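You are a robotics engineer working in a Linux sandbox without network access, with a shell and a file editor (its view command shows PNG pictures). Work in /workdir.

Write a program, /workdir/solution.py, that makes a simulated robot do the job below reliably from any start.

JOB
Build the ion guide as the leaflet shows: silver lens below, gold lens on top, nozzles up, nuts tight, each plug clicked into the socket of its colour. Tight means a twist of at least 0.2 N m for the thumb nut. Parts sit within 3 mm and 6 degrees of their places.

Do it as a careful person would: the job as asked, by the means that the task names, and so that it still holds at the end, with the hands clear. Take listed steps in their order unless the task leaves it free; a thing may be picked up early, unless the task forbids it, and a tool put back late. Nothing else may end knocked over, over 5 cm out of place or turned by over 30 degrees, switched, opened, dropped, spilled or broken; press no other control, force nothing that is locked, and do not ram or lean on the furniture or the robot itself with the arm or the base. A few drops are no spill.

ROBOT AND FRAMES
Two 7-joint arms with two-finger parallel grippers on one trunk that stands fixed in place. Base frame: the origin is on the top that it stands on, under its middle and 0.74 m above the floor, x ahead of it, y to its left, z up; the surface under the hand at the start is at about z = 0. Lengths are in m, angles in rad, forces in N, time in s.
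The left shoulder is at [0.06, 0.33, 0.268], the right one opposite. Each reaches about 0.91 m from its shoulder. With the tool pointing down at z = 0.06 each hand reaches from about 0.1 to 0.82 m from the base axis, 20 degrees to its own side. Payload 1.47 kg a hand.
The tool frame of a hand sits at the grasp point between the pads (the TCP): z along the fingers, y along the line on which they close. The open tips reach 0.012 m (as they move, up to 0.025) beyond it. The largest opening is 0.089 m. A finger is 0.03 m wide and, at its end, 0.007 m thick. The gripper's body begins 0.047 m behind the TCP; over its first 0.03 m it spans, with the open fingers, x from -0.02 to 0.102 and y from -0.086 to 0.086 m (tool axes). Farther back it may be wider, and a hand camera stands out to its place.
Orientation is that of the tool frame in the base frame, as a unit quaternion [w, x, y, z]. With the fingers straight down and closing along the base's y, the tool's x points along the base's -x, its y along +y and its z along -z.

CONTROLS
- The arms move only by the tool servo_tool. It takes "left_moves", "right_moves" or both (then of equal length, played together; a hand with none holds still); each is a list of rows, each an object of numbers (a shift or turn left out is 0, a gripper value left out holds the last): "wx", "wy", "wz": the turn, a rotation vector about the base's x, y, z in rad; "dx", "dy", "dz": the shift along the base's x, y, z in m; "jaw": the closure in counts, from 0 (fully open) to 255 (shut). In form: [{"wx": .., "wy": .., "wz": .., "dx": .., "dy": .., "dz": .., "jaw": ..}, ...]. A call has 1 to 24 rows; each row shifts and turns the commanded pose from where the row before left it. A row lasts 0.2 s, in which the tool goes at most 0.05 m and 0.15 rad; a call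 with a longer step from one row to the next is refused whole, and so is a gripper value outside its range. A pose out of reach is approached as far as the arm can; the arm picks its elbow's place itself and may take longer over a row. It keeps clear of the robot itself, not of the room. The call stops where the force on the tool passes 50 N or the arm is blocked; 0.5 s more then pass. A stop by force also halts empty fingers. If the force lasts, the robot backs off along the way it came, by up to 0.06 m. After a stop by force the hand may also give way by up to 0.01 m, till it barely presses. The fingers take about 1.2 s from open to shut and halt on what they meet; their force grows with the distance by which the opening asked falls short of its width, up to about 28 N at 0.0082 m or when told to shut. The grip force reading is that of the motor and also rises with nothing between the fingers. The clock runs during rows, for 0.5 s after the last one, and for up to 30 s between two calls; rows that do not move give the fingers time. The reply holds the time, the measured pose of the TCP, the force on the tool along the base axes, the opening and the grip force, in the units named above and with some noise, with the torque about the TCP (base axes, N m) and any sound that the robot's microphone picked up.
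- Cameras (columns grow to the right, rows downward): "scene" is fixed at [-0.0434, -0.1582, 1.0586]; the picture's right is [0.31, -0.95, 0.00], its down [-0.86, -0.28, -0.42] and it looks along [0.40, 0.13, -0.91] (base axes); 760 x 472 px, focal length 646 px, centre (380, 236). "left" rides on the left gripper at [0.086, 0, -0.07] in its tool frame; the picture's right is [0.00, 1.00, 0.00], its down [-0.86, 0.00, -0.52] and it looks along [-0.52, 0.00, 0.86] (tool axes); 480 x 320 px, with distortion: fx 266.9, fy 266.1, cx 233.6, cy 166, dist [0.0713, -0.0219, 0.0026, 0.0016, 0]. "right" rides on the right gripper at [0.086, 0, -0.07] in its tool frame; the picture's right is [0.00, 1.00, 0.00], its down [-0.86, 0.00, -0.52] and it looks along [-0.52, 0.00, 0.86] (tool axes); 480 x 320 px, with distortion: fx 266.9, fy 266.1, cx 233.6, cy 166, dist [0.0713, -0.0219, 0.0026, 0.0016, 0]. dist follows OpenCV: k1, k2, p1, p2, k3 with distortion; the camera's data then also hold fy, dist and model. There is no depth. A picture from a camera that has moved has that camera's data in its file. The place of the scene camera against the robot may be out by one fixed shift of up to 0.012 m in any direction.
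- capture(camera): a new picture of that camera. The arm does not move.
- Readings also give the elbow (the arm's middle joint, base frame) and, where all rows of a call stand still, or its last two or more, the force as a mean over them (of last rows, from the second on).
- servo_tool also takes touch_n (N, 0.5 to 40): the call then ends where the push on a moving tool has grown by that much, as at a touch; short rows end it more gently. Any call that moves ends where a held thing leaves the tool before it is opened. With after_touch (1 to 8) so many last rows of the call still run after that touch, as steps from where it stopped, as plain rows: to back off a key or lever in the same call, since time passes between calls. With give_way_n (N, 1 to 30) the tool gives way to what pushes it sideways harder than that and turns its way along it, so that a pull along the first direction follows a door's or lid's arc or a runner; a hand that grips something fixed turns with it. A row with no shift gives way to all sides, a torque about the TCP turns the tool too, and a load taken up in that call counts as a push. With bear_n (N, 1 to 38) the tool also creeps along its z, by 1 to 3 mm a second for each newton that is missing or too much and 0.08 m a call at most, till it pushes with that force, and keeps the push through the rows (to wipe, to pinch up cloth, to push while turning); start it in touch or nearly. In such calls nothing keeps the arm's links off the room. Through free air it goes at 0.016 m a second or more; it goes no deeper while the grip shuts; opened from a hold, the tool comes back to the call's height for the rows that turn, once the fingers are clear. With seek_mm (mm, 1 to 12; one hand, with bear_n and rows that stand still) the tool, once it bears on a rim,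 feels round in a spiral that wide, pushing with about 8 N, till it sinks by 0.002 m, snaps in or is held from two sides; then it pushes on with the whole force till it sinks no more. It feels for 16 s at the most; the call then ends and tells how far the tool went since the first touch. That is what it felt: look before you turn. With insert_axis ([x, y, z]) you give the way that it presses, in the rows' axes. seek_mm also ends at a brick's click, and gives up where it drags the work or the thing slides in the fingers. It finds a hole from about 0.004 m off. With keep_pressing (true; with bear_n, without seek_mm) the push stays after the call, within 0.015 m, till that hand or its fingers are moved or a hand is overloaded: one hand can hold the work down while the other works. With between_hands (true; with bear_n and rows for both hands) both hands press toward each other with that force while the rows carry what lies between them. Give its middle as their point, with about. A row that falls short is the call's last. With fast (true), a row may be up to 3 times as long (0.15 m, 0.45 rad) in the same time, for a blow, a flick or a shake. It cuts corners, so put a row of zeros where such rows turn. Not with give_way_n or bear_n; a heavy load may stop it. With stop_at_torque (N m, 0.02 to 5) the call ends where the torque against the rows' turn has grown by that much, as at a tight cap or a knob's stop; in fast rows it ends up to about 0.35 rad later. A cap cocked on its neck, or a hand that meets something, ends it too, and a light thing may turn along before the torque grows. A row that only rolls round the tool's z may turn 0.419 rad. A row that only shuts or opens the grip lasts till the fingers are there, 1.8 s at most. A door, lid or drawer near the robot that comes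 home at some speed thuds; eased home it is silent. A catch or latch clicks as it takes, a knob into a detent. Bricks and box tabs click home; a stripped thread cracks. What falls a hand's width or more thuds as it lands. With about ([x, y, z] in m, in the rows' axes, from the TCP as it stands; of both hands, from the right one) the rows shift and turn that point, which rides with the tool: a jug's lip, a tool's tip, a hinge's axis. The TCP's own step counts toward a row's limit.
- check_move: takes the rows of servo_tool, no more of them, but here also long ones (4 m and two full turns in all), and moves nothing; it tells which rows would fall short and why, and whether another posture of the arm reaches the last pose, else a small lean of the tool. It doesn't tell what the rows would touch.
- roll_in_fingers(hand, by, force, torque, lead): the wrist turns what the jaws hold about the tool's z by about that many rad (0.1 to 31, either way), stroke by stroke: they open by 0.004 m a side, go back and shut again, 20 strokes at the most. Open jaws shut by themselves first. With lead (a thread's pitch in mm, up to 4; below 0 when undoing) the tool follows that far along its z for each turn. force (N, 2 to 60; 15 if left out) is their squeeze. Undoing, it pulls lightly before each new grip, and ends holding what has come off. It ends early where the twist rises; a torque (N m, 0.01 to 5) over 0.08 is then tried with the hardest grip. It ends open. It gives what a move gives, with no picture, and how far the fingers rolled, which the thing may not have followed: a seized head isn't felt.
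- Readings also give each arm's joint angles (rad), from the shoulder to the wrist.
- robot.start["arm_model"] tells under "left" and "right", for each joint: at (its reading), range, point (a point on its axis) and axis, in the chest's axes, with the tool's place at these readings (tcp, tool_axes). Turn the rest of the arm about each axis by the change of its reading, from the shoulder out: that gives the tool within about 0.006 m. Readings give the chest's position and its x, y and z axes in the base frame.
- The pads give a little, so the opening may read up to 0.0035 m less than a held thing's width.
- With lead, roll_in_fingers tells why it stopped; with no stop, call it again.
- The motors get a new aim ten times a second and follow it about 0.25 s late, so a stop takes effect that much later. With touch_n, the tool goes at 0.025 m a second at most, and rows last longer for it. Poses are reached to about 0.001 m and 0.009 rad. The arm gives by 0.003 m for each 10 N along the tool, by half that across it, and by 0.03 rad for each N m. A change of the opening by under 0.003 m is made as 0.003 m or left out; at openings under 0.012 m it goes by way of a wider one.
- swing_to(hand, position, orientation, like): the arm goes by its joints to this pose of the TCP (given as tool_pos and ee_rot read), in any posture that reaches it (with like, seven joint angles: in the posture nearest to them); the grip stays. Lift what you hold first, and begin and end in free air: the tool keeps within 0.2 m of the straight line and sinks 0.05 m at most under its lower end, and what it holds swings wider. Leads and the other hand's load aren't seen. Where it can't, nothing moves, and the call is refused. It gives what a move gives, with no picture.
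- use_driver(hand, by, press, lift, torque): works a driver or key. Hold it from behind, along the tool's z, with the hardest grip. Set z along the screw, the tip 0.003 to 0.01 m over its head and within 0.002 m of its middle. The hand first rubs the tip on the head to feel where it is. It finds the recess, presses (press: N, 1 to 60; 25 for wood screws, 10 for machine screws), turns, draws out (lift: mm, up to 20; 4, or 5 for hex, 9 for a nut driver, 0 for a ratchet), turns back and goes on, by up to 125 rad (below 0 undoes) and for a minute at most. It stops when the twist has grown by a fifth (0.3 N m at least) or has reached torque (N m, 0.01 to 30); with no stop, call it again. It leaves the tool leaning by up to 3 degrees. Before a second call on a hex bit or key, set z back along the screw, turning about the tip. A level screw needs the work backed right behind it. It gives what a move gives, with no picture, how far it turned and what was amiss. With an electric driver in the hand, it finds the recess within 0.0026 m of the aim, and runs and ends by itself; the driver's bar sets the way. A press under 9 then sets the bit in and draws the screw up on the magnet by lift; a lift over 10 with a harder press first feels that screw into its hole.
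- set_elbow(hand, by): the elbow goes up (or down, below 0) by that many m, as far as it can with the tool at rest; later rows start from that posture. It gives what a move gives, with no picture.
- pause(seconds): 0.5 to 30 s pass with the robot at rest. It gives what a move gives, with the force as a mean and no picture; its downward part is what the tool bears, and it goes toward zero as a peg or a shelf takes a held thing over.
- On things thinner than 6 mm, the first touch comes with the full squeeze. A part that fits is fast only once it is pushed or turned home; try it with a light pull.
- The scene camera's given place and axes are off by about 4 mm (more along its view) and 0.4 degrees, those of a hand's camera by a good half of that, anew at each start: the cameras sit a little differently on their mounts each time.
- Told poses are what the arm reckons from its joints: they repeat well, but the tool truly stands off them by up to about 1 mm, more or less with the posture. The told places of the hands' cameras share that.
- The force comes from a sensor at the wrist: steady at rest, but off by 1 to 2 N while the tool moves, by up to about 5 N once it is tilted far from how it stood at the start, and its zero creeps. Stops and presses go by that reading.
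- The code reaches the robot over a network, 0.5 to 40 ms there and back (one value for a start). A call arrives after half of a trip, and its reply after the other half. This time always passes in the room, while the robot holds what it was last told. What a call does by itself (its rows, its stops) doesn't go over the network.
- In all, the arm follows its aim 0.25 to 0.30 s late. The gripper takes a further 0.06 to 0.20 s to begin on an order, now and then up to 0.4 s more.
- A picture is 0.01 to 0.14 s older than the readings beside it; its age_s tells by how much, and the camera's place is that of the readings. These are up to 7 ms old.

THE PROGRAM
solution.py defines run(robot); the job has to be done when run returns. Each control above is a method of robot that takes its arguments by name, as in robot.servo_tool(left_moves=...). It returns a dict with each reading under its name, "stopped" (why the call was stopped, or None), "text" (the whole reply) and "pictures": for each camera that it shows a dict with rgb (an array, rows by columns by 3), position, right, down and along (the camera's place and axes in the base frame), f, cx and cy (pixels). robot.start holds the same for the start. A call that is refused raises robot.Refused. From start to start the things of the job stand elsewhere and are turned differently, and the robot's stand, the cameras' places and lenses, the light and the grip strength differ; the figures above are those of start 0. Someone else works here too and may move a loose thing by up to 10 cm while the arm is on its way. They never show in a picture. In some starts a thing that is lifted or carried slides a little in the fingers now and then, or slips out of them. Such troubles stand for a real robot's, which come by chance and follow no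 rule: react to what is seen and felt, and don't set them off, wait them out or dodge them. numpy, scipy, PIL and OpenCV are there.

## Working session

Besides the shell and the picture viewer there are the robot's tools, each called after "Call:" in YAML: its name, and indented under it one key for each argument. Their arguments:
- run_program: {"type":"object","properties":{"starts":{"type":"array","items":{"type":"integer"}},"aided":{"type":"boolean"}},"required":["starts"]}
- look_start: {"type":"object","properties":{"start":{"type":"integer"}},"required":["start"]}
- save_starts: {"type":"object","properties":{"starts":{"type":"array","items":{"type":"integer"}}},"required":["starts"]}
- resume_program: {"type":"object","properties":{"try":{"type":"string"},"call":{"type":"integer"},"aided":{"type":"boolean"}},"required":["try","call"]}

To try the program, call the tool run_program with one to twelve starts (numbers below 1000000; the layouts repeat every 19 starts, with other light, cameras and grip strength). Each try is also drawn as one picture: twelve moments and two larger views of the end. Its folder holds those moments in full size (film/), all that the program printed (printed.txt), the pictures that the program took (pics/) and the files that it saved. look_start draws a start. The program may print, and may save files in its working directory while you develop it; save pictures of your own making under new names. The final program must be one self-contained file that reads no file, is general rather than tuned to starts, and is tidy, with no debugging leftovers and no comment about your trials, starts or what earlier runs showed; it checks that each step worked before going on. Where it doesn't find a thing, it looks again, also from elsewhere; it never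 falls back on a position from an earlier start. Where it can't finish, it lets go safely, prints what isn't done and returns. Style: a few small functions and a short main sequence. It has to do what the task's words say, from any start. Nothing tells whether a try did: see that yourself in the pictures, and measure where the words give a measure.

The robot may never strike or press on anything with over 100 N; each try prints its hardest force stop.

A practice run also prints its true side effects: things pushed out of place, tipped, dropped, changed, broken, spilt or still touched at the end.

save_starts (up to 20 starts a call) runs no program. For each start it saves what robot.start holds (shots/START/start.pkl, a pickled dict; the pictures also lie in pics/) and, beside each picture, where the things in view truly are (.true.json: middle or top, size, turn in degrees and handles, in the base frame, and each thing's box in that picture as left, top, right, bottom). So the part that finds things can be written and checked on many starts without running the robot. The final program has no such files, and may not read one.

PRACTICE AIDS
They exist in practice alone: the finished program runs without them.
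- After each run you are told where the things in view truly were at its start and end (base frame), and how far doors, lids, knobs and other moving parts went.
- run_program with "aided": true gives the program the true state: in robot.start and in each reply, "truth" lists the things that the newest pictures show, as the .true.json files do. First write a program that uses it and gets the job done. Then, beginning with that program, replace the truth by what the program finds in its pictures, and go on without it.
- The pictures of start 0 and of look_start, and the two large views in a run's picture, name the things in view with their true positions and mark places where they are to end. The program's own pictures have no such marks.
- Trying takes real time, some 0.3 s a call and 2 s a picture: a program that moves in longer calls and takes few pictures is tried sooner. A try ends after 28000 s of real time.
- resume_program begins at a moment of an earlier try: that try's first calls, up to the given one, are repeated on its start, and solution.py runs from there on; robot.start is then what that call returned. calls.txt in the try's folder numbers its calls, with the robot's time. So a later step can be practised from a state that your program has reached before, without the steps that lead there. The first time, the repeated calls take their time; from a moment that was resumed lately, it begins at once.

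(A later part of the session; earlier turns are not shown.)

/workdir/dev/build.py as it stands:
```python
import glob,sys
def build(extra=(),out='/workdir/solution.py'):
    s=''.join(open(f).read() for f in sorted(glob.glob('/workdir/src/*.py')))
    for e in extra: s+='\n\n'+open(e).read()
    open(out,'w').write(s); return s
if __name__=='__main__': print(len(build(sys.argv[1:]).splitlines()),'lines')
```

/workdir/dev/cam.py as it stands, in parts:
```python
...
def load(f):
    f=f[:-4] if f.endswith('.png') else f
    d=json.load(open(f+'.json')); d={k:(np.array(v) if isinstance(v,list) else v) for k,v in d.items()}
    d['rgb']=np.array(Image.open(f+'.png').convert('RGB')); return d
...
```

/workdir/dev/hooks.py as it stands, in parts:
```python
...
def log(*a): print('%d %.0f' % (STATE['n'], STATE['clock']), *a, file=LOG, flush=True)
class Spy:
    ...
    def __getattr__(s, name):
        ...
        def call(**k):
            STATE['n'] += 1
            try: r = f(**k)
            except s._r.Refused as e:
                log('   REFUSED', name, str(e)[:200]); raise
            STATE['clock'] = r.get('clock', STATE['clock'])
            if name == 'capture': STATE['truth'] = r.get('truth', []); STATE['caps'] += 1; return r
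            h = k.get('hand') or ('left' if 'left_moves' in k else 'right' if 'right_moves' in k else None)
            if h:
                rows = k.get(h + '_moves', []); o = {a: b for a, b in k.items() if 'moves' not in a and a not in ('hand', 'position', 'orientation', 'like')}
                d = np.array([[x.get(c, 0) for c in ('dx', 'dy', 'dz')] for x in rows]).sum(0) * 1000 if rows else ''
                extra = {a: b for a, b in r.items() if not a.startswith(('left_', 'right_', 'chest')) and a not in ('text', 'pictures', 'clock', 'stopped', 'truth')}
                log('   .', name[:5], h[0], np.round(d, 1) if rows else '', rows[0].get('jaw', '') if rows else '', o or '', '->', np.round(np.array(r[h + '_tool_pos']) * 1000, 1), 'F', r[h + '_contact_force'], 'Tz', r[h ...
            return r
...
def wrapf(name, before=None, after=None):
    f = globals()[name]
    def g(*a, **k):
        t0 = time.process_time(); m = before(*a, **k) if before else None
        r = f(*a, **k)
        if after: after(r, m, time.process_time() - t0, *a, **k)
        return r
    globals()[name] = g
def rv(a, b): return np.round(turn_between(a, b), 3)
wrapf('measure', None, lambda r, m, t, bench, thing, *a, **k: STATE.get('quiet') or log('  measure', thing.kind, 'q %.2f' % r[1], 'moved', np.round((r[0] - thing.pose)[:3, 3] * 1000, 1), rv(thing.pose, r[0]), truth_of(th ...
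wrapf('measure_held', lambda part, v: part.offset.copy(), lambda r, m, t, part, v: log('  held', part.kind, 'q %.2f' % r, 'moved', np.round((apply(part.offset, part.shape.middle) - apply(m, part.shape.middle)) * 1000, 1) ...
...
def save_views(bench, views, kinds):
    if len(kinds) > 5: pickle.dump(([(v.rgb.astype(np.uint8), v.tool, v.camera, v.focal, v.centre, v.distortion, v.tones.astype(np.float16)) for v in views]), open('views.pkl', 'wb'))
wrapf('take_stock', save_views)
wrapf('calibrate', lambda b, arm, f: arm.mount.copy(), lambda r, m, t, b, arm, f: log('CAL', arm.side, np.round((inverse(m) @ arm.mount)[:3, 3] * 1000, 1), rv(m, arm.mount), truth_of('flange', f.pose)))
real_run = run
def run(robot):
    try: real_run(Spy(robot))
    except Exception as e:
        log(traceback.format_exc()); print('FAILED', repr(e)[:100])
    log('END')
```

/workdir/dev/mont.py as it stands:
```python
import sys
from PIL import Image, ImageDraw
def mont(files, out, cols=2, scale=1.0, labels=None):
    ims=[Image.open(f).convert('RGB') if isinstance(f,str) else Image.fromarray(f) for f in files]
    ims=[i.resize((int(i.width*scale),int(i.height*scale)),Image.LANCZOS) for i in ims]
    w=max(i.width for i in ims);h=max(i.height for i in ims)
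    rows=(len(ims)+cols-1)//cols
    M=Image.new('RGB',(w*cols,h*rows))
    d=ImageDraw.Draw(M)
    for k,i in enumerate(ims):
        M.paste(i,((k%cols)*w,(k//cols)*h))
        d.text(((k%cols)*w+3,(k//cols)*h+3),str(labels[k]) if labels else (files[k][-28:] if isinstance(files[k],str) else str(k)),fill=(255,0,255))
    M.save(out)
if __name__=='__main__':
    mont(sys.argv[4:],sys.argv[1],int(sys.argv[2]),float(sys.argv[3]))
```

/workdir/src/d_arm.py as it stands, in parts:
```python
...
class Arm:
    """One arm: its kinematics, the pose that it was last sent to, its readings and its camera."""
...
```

```bash
cd /workdir; grep -v "swing\|Traceback" runs/015_start3/log.txt | cut -c1-220 | tail -n +22 | head -120
```

```text
102 108    . servo l [-38.   46.4   0. ]   -> [304.7  29.6 230.4] F [0.2, 0.2, 0.4] Tz 0.0 w 0.0888  {"left joints allow a turn about the tool's z of": [5.585, -0.873], 'head pan, tilt': [-0.003, 1.114]}
105 110    . servo l [ 0.  0. 60.]   -> [305.1  30.2 290.9] F [0.2, -0.1, 0.1] Tz 0.0 w 0.0888  {"left joints allow a turn about the tool's z of": [5.585, -0.873], 'head pan, tilt': [-0.003, 1.114]}
105 110 CAL left [-0.1  0.3 -0.1] [-0.002  0.004  0.001] err [-0.8  0.5 -0.3] tilt 0 yaw -87.0
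105 110  discover gold lens 0.7s [[0.407, 0.209]]
105 110  discover silver lens 0.7s [[0.328, 0.205]]
105 110  discover tray 0.9s [[0.367, 0.207]]
105 110  discover yoke 0.8s [[0.529, 0.273], [0.093, -0.065]]
105 110  discover rack 0.9s [[0.391, -0.24]]
105 110  discover stand 0.7s [[0.296, -0.314]]
105 110  discover nut 1.1s [[0.335, -0.091], [0.305, -0.407]]
105 110  discover spacer 1.2s [[0.079, 0.222], [0.21, 0.152], [0.236, 0.355], [0.204, 0.25]]
105 110  discover red plug 2.3s [[0.196, -0.036]]
105 110  discover blue plug 1.9s [[0.173, -0.273]]
105 110 STEP red plug
105 110 PICK red plug right c1.6 tilt 0.97 at [ 0.213 -0.067  0.028] J[-0.  -0.7  0.3  2.7  1.1  1.7 -2.1]
108 129    . servo r [0 0 0] 175  -> [213.  -66.5 302.3] F [-0.9, 0.2, 0.6] Tz -0.06 w 0.0281  {"right joints allow a turn about the tool's z of": [5.411, -1.047], 'head pan, tilt': [-0.003, 1.114]}
109 130    . servo r [   0.    0. -224.]   -> [212.8 -67.2  77.9] F [-0.9, 0.3, -0.1] Tz -0.05 w 0.0281  {"right joints allow a turn about the tool's z of": [5.76, -0.349], 'head pan, tilt': [-0.003, 1.114]}
111 131   measure red plug q 0.67 moved [ 0.1 -2.1 -0. ] [-0.    -0.     0.023] err [ 0.2 -1.  -0. ] tilt 90 yaw 119.0 cap 33
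112 132    . servo r [  0.8  -1.7 -25. ]   -> [213.8 -68.1  53.2] F [-0.9, 0.7, 0.1] Tz -0.02 w 0.0281  {"right joints allow a turn about the tool's z of": [5.76, -0.175], 'head pan, tilt': [-0.003, 1.114]}
113 134    . servo r [  0.   0. -25.]  {'touch_n': 7} -> [214.3 -68.   27.9] F [-0.8, 0.6, 0.3] Tz -0.02 w 0.0281  {"right joints allow a turn about the tool's z of": [5.934, -0.175], 'head pan, tilt': [-0.003, 1.114]}
114 135    . servo r [0 0 0] 255  -> [213.5 -67.9  28.1] F [-0.9, 0.4, 0.0] Tz -0.04 w 0.014  {"right joints allow a turn about the tool's z of": [5.934, -0.175], 'head pan, tilt': [-0.003, 1.114]}
115 137    . servo r [  0.    0.  274.1]   -> [213.4 -68.7 302.1] F [-0.8, 0.9, 0.0] Tz 0.0 w 0.014  {"right joints allow a turn about the tool's z of": [5.411, -1.047], 'head pan, tilt': [-0.003, 1.114]}
115 137 MOUNT red plug right c1.1 tilt -0.60 at [0.237 0.063 0.055] J[ 1.5 -0.1 -0.   2.  -0.6  1.5 -1.1]
119 144    . servo r [-18.3 -35.6 -73.5]   -> [218.9  27.6 228.5] F [0.2, -0.6, 0.2] Tz 0.03 w 0.014  {"right joints allow a turn about the tool's z of": [4.014, -2.094], 'head pan, tilt': [-0.003, 1.114]}
122 147    . servo r [36.5 71.2  0.2]   -> [255.   97.6 228.8] F [-0.1, -0.8, 0.4] Tz 0.04 w 0.014  {"right joints allow a turn about the tool's z of": [4.014, -1.92], 'head pan, tilt': [-0.003, 1.114]}
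124 148   held red plug q 0.70 moved [-0.6  0.1  0.7] [-0.    -0.007  0.   ] err [ 0.6  0.7 -0.1] tilt 2 yaw 124.0 cap 35
124 148   measure flange q 0.30 moved [0.1 1.2 0.1] [-0.001 -0.002  0.001] err [-0.8  1.8 -0.2] tilt 0 yaw -87.0 cap 35
125 150    . servo r [-18.3 -35.6  -0.1]   -> [237.8  63.2 228.9] F [0.1, -0.7, 0.1] Tz 0.04 w 0.014  {"right joints allow a turn about the tool's z of": [4.014, -1.92], 'head pan, tilt': [-0.003, 1.114]}
126 151    . servo r [  -0.8    1.5 -161.3]   -> [236.6  65.1  68.2] F [0.2, -0.4, 1.0] Tz 0.0 w 0.014  {"right joints allow a turn about the tool's z of": [4.363, -2.269], 'head pan, tilt': [-0.003, 1.114]}
128 152   held red plug q 0.61 moved [-0.5  0.   0.3] [-0.    -0.007  0.   ] err [0.4 0.3 0.4] tilt 2 yaw 124.0 cap 36
128 152   measure flange q 0.65 moved [-1.1 -0.1  0.1] [-0.001 -0.     0.003] err [-1.9  1.8 -0.1] tilt 0 yaw -87.0 cap 36
129 153    . servo r [-1.6 -0.   0.2]   -> [235.5  64.4  68.3] F [0.4, -0.6, 0.3] Tz 0.02 w 0.014  {"right joints allow a turn about the tool's z of": [4.363, -2.269], 'head pan, tilt': [-0.003, 1.114]}
130 154    . servo r [  0.   0. -10.]  {'touch_n': 6} -> [235.9  64.7  62.5] F [0.3, -0.6, 0.6] Tz 0.02 w 0.014 stopped in row 6 (right hand): the force on the tool changed by as much as was asked; the commanded pose now
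131 155    . servo r [0. 0. 6.]   -> [234.7  64.5  68.3] F [0.3, -0.1, 0.5] Tz -0.02 w 0.014  {"right joints allow a turn about the tool's z of": [4.363, -2.269], 'head pan, tilt': [-0.003, 1.114]}
132 156    . servo r [ 0.9  0.  -1. ]   -> [236.   64.6  67.6] F [0.2, -0.6, 0.6] Tz 0.01 w 0.014  {"right joints allow a turn about the tool's z of": [4.363, -2.269], 'head pan, tilt': [-0.003, 1.114]}
134 157   held red plug q 0.65 moved [-0.3  0.   0.2] [-0.    -0.006  0.   ] err [ 1.   0.3 -0.2] tilt 2 yaw 124.0 cap 37
135 158    . servo r [-0.2  0.1  0.2]   -> [235.9  64.7  67.8] F [0.0, -0.3, 0.1] Tz 0.01 w 0.014  {"right joints allow a turn about the tool's z of": [4.363, -2.269], 'head pan, tilt': [-0.003, 1.114]}
136 159    . servo r [  0.   0. -10.]  {'touch_n': 6} -> [235.9  64.4  62.9] F [0.1, -0.8, 0.9] Tz 0.02 w 0.014 stopped in row 6 (right hand): the force on the tool changed by as much as was asked; the commanded pose now
137 160    . servo r [0. 0. 6.]   -> [236.2  64.8  69.1] F [0.3, -0.3, 0.4] Tz -0.01 w 0.014  {"right joints allow a turn about the tool's z of": [4.363, -2.269], 'head pan, tilt': [-0.003, 1.114]}
138 161    . servo r [-0.6  0.9 -1.2]   -> [234.9  65.9  68. ] F [0.0, -0.6, 0.1] Tz 0.03 w 0.014  {"right joints allow a turn about the tool's z of": [4.363, -2.269], 'head pan, tilt': [-0.003, 1.114]}
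140 162   held red plug q 0.59 moved [ 0.2 -0.  -0. ] [ 0.     0.002 -0.   ] err [ 0.8 -0.2 -0.2] tilt 1 yaw 124.0 cap 38
141 163    . servo r [ 0.2 -0.1  0.1]   -> [235.   65.9  68.1] F [0.0, -0.6, 0.3] Tz 0.04 w 0.014  {"right joints allow a turn about the tool's z of": [4.363, -2.269], 'head pan, tilt': [-0.003, 1.114]}
142 164    . servo r [  0.   0. -10.]  {'touch_n': 6} -> [235.5  66.2  63.9] F [-0.3, -0.7, 1.3] Tz 0.02 w 0.014 stopped in row 6 (right hand): the force on the tool changed by as much as was asked; the commanded pose no
143 165    . servo r [0. 0. 6.]   -> [235.4  65.2  69.8] F [0.1, -0.4, 0.3] Tz 0.01 w 0.014  {"right joints allow a turn about the tool's z of": [4.363, -2.269], 'head pan, tilt': [-0.003, 1.114]}
144 166    . servo r [-1.  -0.3 -2.2]   -> [234.2  65.4  67.5] F [0.0, -0.6, 0.3] Tz 0.03 w 0.014  {"right joints allow a turn about the tool's z of": [4.363, -2.269], 'head pan, tilt': [-0.003, 1.114]}
146 167   held red plug q 0.63 moved [ 0.2  0.  -0.1] [-0.     0.004  0.   ] err [0.9 0.4 0.4] tilt 1 yaw 124.0 cap 39
147 168    . servo r [ 0.1 -0.1 -0.1]   -> [234.2  65.3  67.5] F [0.3, -0.4, 0.1] Tz 0.02 w 0.014  {"right joints allow a turn about the tool's z of": [4.363, -2.269], 'head pan, tilt': [-0.003, 1.114]}
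148 169    . servo r [  0.   0. -10.]  {'touch_n': 6} -> [234.3  65.7  63.9] F [-0.1, -0.5, 1.3] Tz 0.02 w 0.014 stopped in row 6 (right hand): the force on the tool changed by as much as was asked; the commanded pose no
149 170    . servo r [0. 0. 6.]   -> [234.3  65.1  69.5] F [0.0, -0.5, 0.5] Tz 0.01 w 0.014  {"right joints allow a turn about the tool's z of": [3.84, -2.269], 'head pan, tilt': [-0.003, 1.114]}
150 171    . servo r [ 0.  -1.1 -2.2]   -> [234.4  64.   67.5] F [-0.3, -0.4, 0.2] Tz 0.02 w 0.014  {"right joints allow a turn about the tool's z of": [3.84, -2.269], 'head pan, tilt': [-0.003, 1.114]}
152 172   held red plug q 0.57 moved [ 0.3 -0.  -0.3] [-0.     0.005  0.   ] err [0.8 0.3 0.5] tilt 1 yaw 124.0 cap 40
153 172    . servo r [ 0.3 -0.1 -0.2]   -> [234.9  64.1  67.3] F [-0.3, -0.2, 0.2] Tz 0.02 w 0.014  {"right joints allow a turn about the tool's z of": [3.84, -2.269], 'head pan, tilt': [-0.003, 1.114]}
154 174    . servo r [  0.   0. -10.]  {'touch_n': 6} -> [234.2  64.4  63.5] F [-0.4, -0.3, 0.7] Tz 0.01 w 0.014 stopped in row 5 (right hand): the force on the tool changed by as much as was asked; the commanded pose no
155 175    . servo r [0. 0. 6.]   -> [234.6  64.   69.7] F [0.1, -0.5, 0.4] Tz 0.02 w 0.014  {"right joints allow a turn about the tool's z of": [3.84, -2.269], 'head pan, tilt': [-0.003, 1.114]}
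156 176    . servo r [ 1.  -0.3 -2.1]   -> [235.6  63.7  67.2] F [-0.2, -0.4, 0.1] Tz 0.03 w 0.014  {"right joints allow a turn about the tool's z of": [3.84, -2.269], 'head pan, tilt': [-0.003, 1.114]}
158 177   held red plug q 0.55 moved [ 0.1  0.  -0. ] [-0.     0.004  0.   ] err [ 0.9 -0.1  0.4] tilt 1 yaw 124.0 cap 41
159 177    . servo r [ 0.  -0.  -0.1]   -> [235.4  63.8  67.2] F [0.2, -0.6, 0.4] Tz 0.02 w 0.014  {"right joints allow a turn about the tool's z of": [3.84, -2.269], 'head pan, tilt': [-0.003, 1.114]}
160 179    . servo r [  0.   0. -10.]  {'touch_n': 6} -> [236.3  63.9  61.5] F [0.5, -0.8, 1.0] Tz 0.01 w 0.014 stopped in row 6 (right hand): the force on the tool changed by as much as was asked; the commanded pose now
161 180    . servo r [0. 0. 6.]   -> [235.9  63.8  67.5] F [0.3, -0.4, 0.0] Tz 0.01 w 0.014  {"right joints allow a turn about the tool's z of": [3.84, -2.269], 'head pan, tilt': [-0.003, 1.114]}
162 181    . servo r [ 1.5  0.9 -0.1]   -> [237.2  64.9  67.5] F [-0.1, -0.6, 0.3] Tz 0.04 w 0.014  {"right joints allow a turn about the tool's z of": [3.84, -2.269], 'head pan, tilt': [-0.003, 1.114]}
164 182   held red plug q 0.61 moved [-0.5  0.   0.2] [-0.    -0.007  0.   ] err [ 1.1 -0.3 -0.2] tilt 2 yaw 125.0 cap 42
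165 182    . servo r [-0.4  0.2  0.1]   -> [237.2  64.8  67.5] F [-0.2, -0.5, 0.3] Tz 0.02 w 0.014  {"right joints allow a turn about the tool's z of": [3.84, -2.269], 'head pan, tilt': [-0.003, 1.114]}
166 184    . servo r [  0.   0. -10.]  {'touch_n': 6} -> [237.4  64.7  61.9] F [-0.2, -0.9, 1.0] Tz 0.03 w 0.014 stopped in row 6 (right hand): the force on the tool changed by as much as was asked; the commanded pose no
167 185    . servo r [0. 0. 6.]   -> [236.3  64.6  67.5] F [0.3, -0.6, 0.2] Tz 0.02 w 0.014  {"right joints allow a turn about the tool's z of": [3.84, -2.269], 'head pan, tilt': [-0.003, 1.114]}
168 186    . servo r [-0.7  1.4 -0.5]   -> [236.3  65.4  67.5] F [0.1, -0.7, 0.0] Tz 0.04 w 0.014  {"right joints allow a turn about the tool's z of": [4.363, -2.269], 'head pan, tilt': [-0.003, 1.114]}
170 187   held red plug q 0.60 moved [ 0.2 -0.   0. ] [ 0.     0.002 -0.   ] err [1.  0.3 0.5] tilt 1 yaw 125.0 cap 43
171 188    . servo r [ 0.1 -0.   0.1]   -> [236.3  65.4  67.5] F [0.4, -0.5, 0.0] Tz 0.01 w 0.014  {"right joints allow a turn about the tool's z of": [4.363, -2.269], 'head pan, tilt': [-0.003, 1.114]}
172 189    . servo r [  0.   0. -10.]  {'touch_n': 6} -> [236.3  66.7  63.6] F [-0.2, -0.2, 0.8] Tz 0.0 w 0.014 stopped in row 6 (right hand): the force on the tool changed by as much as was asked; the commanded pose now
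173 190    . servo r [0. 0. 6.]   -> [236.3  65.9  69.4] F [0.2, -0.4, 0.3] Tz 0.0 w 0.014  {"right joints allow a turn about the tool's z of": [3.84, -2.269], 'head pan, tilt': [-0.003, 1.114]}
174 191    . servo r [-1.5  0.3 -2.1]   -> [234.2  66.1  67.5] F [0.2, -0.3, 0.3] Tz 0.0 w 0.014  {"right joints allow a turn about the tool's z of": [3.84, -2.269], 'head pan, tilt': [-0.003, 1.114]}
176 192   held red plug q 0.68 moved [ 0.3 -0.  -0.2] [-0.     0.005  0.   ] err [0.9 0.1 0.5] tilt 1 yaw 125.0 cap 44
177 192    . servo r [ 0.3 -0.1 -0.1]   -> [235.4  66.   67.5] F [0.2, -0.4, 0.4] Tz 0.01 w 0.014  {"right joints allow a turn about the tool's z of": [3.84, -2.269], 'head pan, tilt': [-0.003, 1.114]}
178 194    . servo r [  0.   0. -10.]  {'touch_n': 6} -> [235.3  66.3  63.4] F [-0.2, -0.5, 1.0] Tz 0.02 w 0.014 stopped in row 5 (right hand): the force on the tool changed by as much as was asked; the commanded pose no
179 195    . servo r [0. 0. 6.]   -> [234.6  65.9  69. ] F [-0.1, -0.9, 0.6] Tz 0.05 w 0.014  {"right joints allow a turn about the tool's z of": [3.84, -2.269], 'head pan, tilt': [-0.003, 1.114]}
180 195    . servo r [-1.2 -1.  -2. ]   -> [233.6  65.   68. ] F [-0.1, -0.7, 0.1] Tz 0.04 w 0.014  {"right joints allow a turn about the tool's z of": [3.84, -2.269], 'head pan, tilt': [-0.003, 1.114]}
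182 196   held red plug q 0.65 moved [ 0.1  0.  -0.2] [-0.     0.002  0.   ] err [0.6 0.1 0.2] tilt 2 yaw 125.0 cap 45
183 197    . servo r [ 0.2 -0.1 -0.1]   -> [234.3  65.   67.6] F [0.2, -0.2, -0.1] Tz -0.01 w 0.014  {"right joints allow a turn about the tool's z of": [3.84, -2.269], 'head pan, tilt': [-0.003, 1.114]}
184 199    . servo r [  0.   0. -10.]  {'touch_n': 6} -> [233.7  65.3  63.6] F [-0.4, -0.5, 1.5] Tz 0.03 w 0.014 stopped in row 6 (right hand): the force on the tool changed by as much as was asked; the commanded pose no
185 200    . servo r [0. 0. 6.]   -> [233.9  65.   68.9] F [0.2, -0.2, 0.2] Tz -0.01 w 0.014  {"right joints allow a turn about the tool's z of": [3.84, -2.269], 'head pan, tilt': [-0.003, 1.114]}
186 200    . servo r [ 0.  -1.6 -2.3]   -> [234.2  63.8  66.9] F [-0.2, -0.6, 0.1] Tz 0.03 w 0.014  {"right joints allow a turn about the tool's z of": [3.84, -2.269], 'head pan, tilt': [-0.003, 1.114]}
188 201   held red plug q 0.65 moved [ 0.2  0.  -0.2] [-0.     0.006  0.   ] err [0.2 0.2 0.3] tilt 2 yaw 125.0 cap 46
189 202    . servo r [ 0.2 -0.1 -0.1]   -> [234.1  63.7  67. ] F [-0.1, -0.4, 0.4] Tz 0.02 w 0.014  {"right joints allow a turn about the tool's z of": [3.84, -2.269], 'head pan, tilt': [-0.003, 1.114]}
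190 204    . servo r [  0.   0. -10.]  {'touch_n': 6} -> [234.9  63.8  62.5] F [0.5, -0.8, 0.9] Tz 0.04 w 0.014 stopped in row 5 (right hand): the force on the tool changed by as much as was asked; the commanded pose now
191 204    . servo r [0. 0. 6.]   -> [233.6  63.1  68.3] F [0.2, -0.4, 0.3] Tz 0.01 w 0.014  {"right joints allow a turn about the tool's z of": [3.84, -2.269], 'head pan, tilt': [-0.003, 1.114]}
192 205    . servo r [ 1.2 -1.  -1.3]   -> [236.2  62.   67.4] F [0.2, -0.6, 0.2] Tz 0.02 w 0.014  {"right joints allow a turn about the tool's z of": [3.84, -2.269], 'head pan, tilt': [-0.003, 1.114]}
194 206   held red plug q 0.68 moved [-0.6  0.   0.3] [-0.    -0.008  0.   ] err [ 0.7  0.2 -0. ] tilt 2 yaw 125.0 cap 47
195 207    . servo r [-0.5  0.2  0. ]   -> [234.6  62.4  67.4] F [0.2, -0.4, 0.1] Tz 0.01 w 0.014  {"right joints allow a turn about the tool's z of": [3.84, -2.269], 'head pan, tilt': [-0.003, 1.114]}
196 209    . servo r [  0.   0. -10.]  {'touch_n': 6} -> [235.7  63.3  61.7] F [1.6, -0.3, 0.8] Tz 0.02 w 0.014 stopped in row 6 (right hand): the force on the tool changed by as much as was asked; the commanded pose now
197 209    . servo r [0. 0. 6.]   -> [234.4  62.   68. ] F [0.2, -0.6, 0.3] Tz 0.02 w 0.014  {"right joints allow a turn about the tool's z of": [3.84, -2.269], 'head pan, tilt': [-0.003, 1.114]}
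198 210    . servo r [ 1.5  0.3 -0.5]   -> [236.5  63.2  68.1] F [-0.1, -0.2, 0.3] Tz 0.01 w 0.014  {"right joints allow a turn about the tool's z of": [3.84, -2.269], 'head pan, tilt': [-0.003, 1.114]}
200 211   held red plug q 0.63 moved [-0.2  0.   0.3] [-0.    -0.004  0.   ] err [ 0.4 -0.1  0.4] tilt 2 yaw 125.0 cap 48
201 212    . servo r [-0.2  0.1  0.2]   -> [236.2  63.2  68.1] F [0.1, -0.4, 0.5] Tz 0.0 w 0.014  {"right joints allow a turn about the tool's z of": [3.84, -2.269], 'head pan, tilt': [-0.003, 1.114]}
202 214    . servo r [  0.   0. -10.]  {'touch_n': 6} -> [236.8  63.7  58.1] F [2.5, -0.6, 1.6] Tz 0.04 w 0.014  {"right joints allow a turn about the tool's z of": [3.84, -2.269], 'head pan, tilt': [-0.003, 1.114]}
203 216    . servo r [  0.    0.  -12.9]  {'touch_n': 28} -> [237.1  63.9  53.9] F [0.3, -7.0, 22.8] Tz -0.1 w 0.014  {"right joints allow a turn about the tool's z of": [4.189, -2.443], 'head pan, tilt': [-0.003, 1.114]
204 217    . servo r [0 0 0] 192  -> [237.1  63.8  53.8] F [0.1, -0.5, 0.4] Tz 0.02 w 0.0216  {"right joints allow a turn about the tool's z of": [4.363, -2.443], 'head pan, tilt': [-0.003, 1.114]}
206 218   measure red plug q 0.38 moved [0.2 0.4 0.4] [0.001 0.    0.   ] err [-2.1  1.7 -0.1] tilt 0 yaw 124.0 cap 49
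207 220    . servo r [  0.    0.  248.1]   -> [236.   62.4 293. ] F [0.1, -0.6, 0.0] Tz 0.03 w 0.0216  {"right joints allow a turn about the tool's z of": [4.014, -1.92], 'head pan, tilt': [-0.003, 1.114]}
207 220 STEP blue plug
207 220 PICK blue plug left c2.0 tilt 0.97 at [ 0.205 -0.259  0.028] J[ 1.1  0.5 -0.2  1.4  1.   1.6 -2. ]
210 228    . servo l [0 0 0] 175  -> [ 239.9 -242.4  302.3] F [-0.1, -0.5, 0.1] Tz -0.08 w 0.0275  {"left joints allow a turn about the tool's z of": [1.047, -5.061], 'head pan, tilt': [-0.003, 1.114]}
211 230    . servo l [ -34.2  -16.7 -224.1]   -> [ 205.1 -259.3   78.2] F [0.1, -0.7, 0.2] Tz -0.11 w 0.0275  {"left joints allow a turn about the tool's z of": [0.698, -5.411], 'head pan, tilt': [-0.003, 1.114]}
213 231   measure blue plug q 0.63 moved [-1.1 -0.1 -0. ] [ 0.    -0.    -0.006]  cap 50
214 232    . servo l [ -1.   -0.3 -25. ]   -> [ 204.2 -259.5   53.4] F [0.0, -1.0, 0.1] Tz -0.12 w 0.0275  {"left joints allow a turn about the tool's z of": [0.698, -5.411], 'head pan, tilt': [-0.003, 1.114]}
215 234    . servo l [  0.   0. -25.]  {'touch_n': 7} -> [ 204.6 -259.4   27.9] F [-0.1, -0.6, 0.1] Tz -0.08 w 0.0275  {"left joints allow a turn about the tool's z of": [0.698, -5.411], 'head pan, tilt': [-0.003, 1.114]
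216 235    . servo l [0 0 0] 255  -> [ 204.7 -259.5   28.7] F [-0.3, -0.6, 1.8] Tz -0.08 w 0.014  {"left joints allow a turn about the tool's z of": [0.698, -5.411], 'head pan, tilt': [-0.003, 1.114]}
217 237    . servo l [ 35.3  17.  274.1]   -> [ 239.4 -242.5  302.5] F [-0.2, -0.4, -0.1] Tz -0.05 w 0.014  {"left joints allow a turn about the tool's z of": [1.047, -5.061], 'head pan, tilt': [-0.003, 1.114]}
217 237 MOUNT blue plug left c1.0 tilt -0.60 at [ 0.243 -0.013  0.054] J[ 1.4 -0.1 -0.   1.9 -0.5  1.6 -0.9]
219 241    . servo l [ 29.8 -26.7 -73.6]   -> [273.4 -40.7 228.5] F [-0.1, 0.0, 1.0] Tz -0.01 w 0.014  {"left joints allow a turn about the tool's z of": [2.094, -3.84], 'head pan, tilt': [-0.003, 1.114]}
222 242    . servo l [-59.5  53.5   0.2]   -> [213.5  13.1 227.9] F [0.0, 0.2, 0.0] Tz -0.01 w 0.014  {"left joints allow a turn about the tool's z of": [2.269, -3.84], 'head pan, tilt': [-0.003, 1.114]}
224 244   held blue plug q 0.66 moved [-0.9 -0.1  0.8] [-0.    -0.005  0.   ]  cap 52
224 244   measure flange q 0.12 moved [ 1.1 -1.7  0.5] [ 0.001 -0.002 -0.01 ] err [-1.   0.   0.4] tilt 0 yaw -87.0 cap 52
  File "solution.py", line 1212, in run
    try: real_run(Spy(robot))
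         ~~~~~~~~^^^^^^^^^^^^
  File "solution.py", line 1142, in run
    install(bench, *step)
    ~~~~~~~^^^^^^^^^^^^^^
  File "solution.py", line 1179, in g
    r = f(*a, **k)
  File "solution.py", line 1134, in install
```

```bash
cd /workdir; grep -n "REFUSED\|PICK\|MOUNT\|SET_\|CAL\|held\|measure" runs/015_start1/log.txt | cut -c1-260; grep -A30 MOUNT runs/015_start1/log.txt | grep " \. " | tail -22| cut -c1-220
```

```text
33:78 85 CAL right [ 0.8  0.5 -0.4] [-0.002 -0.002 -0.001] err [-1.  -0.1  0.2] tilt 0 yaw -96.0
45:105 116 CAL left [ 1.  -1.1  0.1] [ 0.002 -0.002 -0.001] err [-0.9 -0.   0.2] tilt 0 yaw -96.0
57:105 116 PICK red plug right c2.0 tilt 0.97 at [ 0.185 -0.434  0.028] J[ 0.  -0.8 -1.   2.3  0.2  1.8 -2.1]
62:111 136   measure red plug q 0.31 moved [ 0.5 -0.8 -0. ] [ 0. -0. -0.] err [0.2 8.1 0.1] tilt 90 yaw -98.0 cap 33
67:115 142 MOUNT red plug right c1.0 tilt -0.61 at [0.22  0.033 0.054] J[ 1.5 -0.1 -0.   2.  -0.5  1.6 -1. ]
71:122 150   held red plug q 0.33 moved [ 0.1 -0.2  0.2] [ 0.     0.002 -0.   ] err [-0.8 -0.4 -9.4] tilt 180 yaw 144.0 cap 35
72:122 150   measure flange q 0.30 moved [-0.2 -0.1 -0.5] [ 0.001  0.002 -0.001] err [-1.  -0.2 -0.3] tilt 0 yaw -96.0 cap 35
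75:126 154   held red plug q 0.21 moved [ 1.  -0.  -0.2] [-0.     0.006  0.   ] err [-1.6 -0.  -9.6] tilt 180 yaw 144.0 cap 36
76:126 154   measure flange q 0.62 moved [-0.8  0.4  0.3] [-0.    -0.     0.007] err [-1.9  0.2  0. ] tilt 0 yaw -96.0 cap 36
81:132 162   measure red plug q 0.40 moved [0.2 0.2 0.1] [-0.001  0.001 -0.   ] err [-1.8 -1.2 -9.6] tilt 180 yaw 144.0 cap 37
84:133 163 PICK blue plug left c1.0 tilt 0.97 at [ 0.213 -0.248  0.028] J[ 1.1  0.   0.3  2.1 -1.3  0.7  1.7]
86:135 167    REFUSED swing_to it found no way there; nothing moved
88:137 168    REFUSED swing_to it found no way there; nothing moved
116 145    . swing r    -> [220.2  33.3 301.6] F [0.8, -1.2, -0.5] Tz 0.11 w 0.0139  
117 146    . servo r [-23.4 -32.5 -73.6]   -> [196.5   0.3 228.4] F [0.7, -1.1, -0.5] Tz 0.11 w 0.0139  {"right joints allow a turn about the tool's z of": [3.84, -2.269]}
120 149    . servo r [46.7 64.9  0. ]   -> [243.1  65.  229.1] F [0.7, -1.1, -0.5] Tz 0.09 w 0.0139  {"right joints allow a turn about the tool's z of": [3.84, -2.094]}
123 151    . servo r [-23.4 -32.5  -0. ]   -> [219.6  32.7 228.4] F [0.7, -1.2, -0.2] Tz 0.1 w 0.0139  {"right joints allow a turn about the tool's z of": [3.84, -2.094]}
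124 153    . servo r [  -0.     0.1 -162. ]   -> [220.3  32.9  67.1] F [0.7, -1.1, -0.4] Tz 0.1 w 0.0139  {"right joints allow a turn about the tool's z of": [3.84, -2.443]}
127 155    . servo r [-0.5 -0.4  0.6]   -> [219.9  33.1  67.2] F [0.9, -1.4, -0.3] Tz 0.12 w 0.0139  {"right joints allow a turn about the tool's z of": [3.84, -2.443]}
128 157    . servo r [  0.   0. -10.]  {'touch_n': 6} -> [219.8  32.9  56.8] F [0.8, -1.2, -0.4] Tz 0.1 w 0.0139  {"right joints allow a turn about the tool's z of": [4.189, -2.443]}
129 159    . servo r [  0.    0.  -12.7]  {'touch_n': 28} -> [219.7  33.3  52.7] F [-2.4, -9.1, 21.8] Tz -0.07 w 0.0139  {"right joints allow a turn about the tool's z of": [4.189, -2.443]}
130 160    . servo r [0 0 0] 192  -> [219.9  33.5  52.6] F [0.7, -1.1, -0.5] Tz 0.1 w 0.0216  {"right joints allow a turn about the tool's z of": [4.189, -2.443]}
133 163    . servo r [  0.    0.  249.3]   -> [219.1  32.6 294. ] F [0.8, -0.9, -0.5] Tz 0.09 w 0.0216  {"right joints allow a turn about the tool's z of": [4.014, -2.094]}
134 167    . swing r    -> [ 272.2 -541.2  330.5] F [0.2, 0.0, 0.1] Tz 0.0 w 0.0216  
136 168    . swing l    -> [272.  542.3 329.8] F [0.2, 0.0, 0.0] Tz 0.0 w 0.0887  
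```

```bash
cd /workdir; grep "touch_n': 28" runs/015_start3/log.txt runs/015_start1/log.txt | cut -c150-500; ls runs/015_start3/pics | tail -8; python - <<'E'
p='/workdir/dev/hooks.py'; s=open(p).read()
s=s.replace("not in ('text', 'pictures', 'clock', 'stopped', 'truth')}","not in ('text', 'pictures', 'clock', 'stopped', 'truth') and 'allow a turn' not in a and 'head pan' not in a}")
s=s.replace("(r['stopped'] or '')[:150]","re.sub(r'stopped in row \\d+ \\(\\w+ hand\\): ', 'STOP ', r['stopped'] or '').replace('the force on the tool changed by as much as was asked', 'touch').split(';')[0][:90]")
s=s.replace("real_run = run",'''REC = {'views': {}, 'calls': []}
_look = Arm.look
def look(self):
    v = _look(self); v.n = STATE['n']
    REC['views'][v.n] = dict(side=self.side, tool=v.tool, opening=self.opening, tint=self.tint, truth=STATE['truth'])
    return v
Arm.look = look
def rec(name, thing, views, bench=None, **k):
    REC['calls'].append(dict(name=name, n=STATE['n'], kind=thing.kind, pose=thing.pose, offset=thing.offset.copy(), views=[v.n for v in views], cameras=[v.camera for v in views],
        things=bench and [(t.kind, t.pose if t.carrier not in bench.arms else None, t.offset, t is thing) for t in bench.things], **k))
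wrapf('measure', lambda bench, thing, views, *a, **k: STATE.get('quiet') or rec('measure', thing, views, bench, args=a))
wrapf('measure_held', lambda part, views: rec('held', part, views))
real_run = run''')
s=s.replace("    log('END')","    log('END'); pickle.dump(REC, open('rec.pkl', 'wb'))")
s=s.replace("""pickle.dump(([(v.rgb.astype(np.uint8), v.tool, v.camera, v.focal, v.centre, v.distortion, v.tones.astype(np.float16)) for v in views]), open('views.pkl', 'wb'))""","REC['survey'] = [(v.n, v.camera) for v in views]")
s=s.replace("'cap', STATE['caps'])",")")
open(p,'w').write(s)
E
python - <<'E'
import sys; sys.path.insert(0,'/workdir/dev')
exec(open('/workdir/dev/lib.py').read())
F=sorted(glob.glob('/workdir/runs/015_start3/pics/*.png')); print([f.split('/')[-1] for f in F][32:42])
mont([load(f)['rgb'] for f in F[35:39]+F[-2:]],'/workdir/dev/m1.png',3)
E
```

```text
 joints allow a turn about the tool's z of": [4.189, -2.443], 'head pan, tilt': [-0.003, 1.114], 'heard': 'snap'}
ght joints allow a turn about the tool's z of": [4.189, -2.443]}
235_right.json
235_right.png
243_left.json
243_left.png
251_left.json
251_left.png
255_left.json
255_left.png
['115_left.png', '119_left.png', '122_left.png', '131_right.png', '142_right.png', '146_right.png', '150_right.png', '157_right.png', '163_right.png', '170_right.png']
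```

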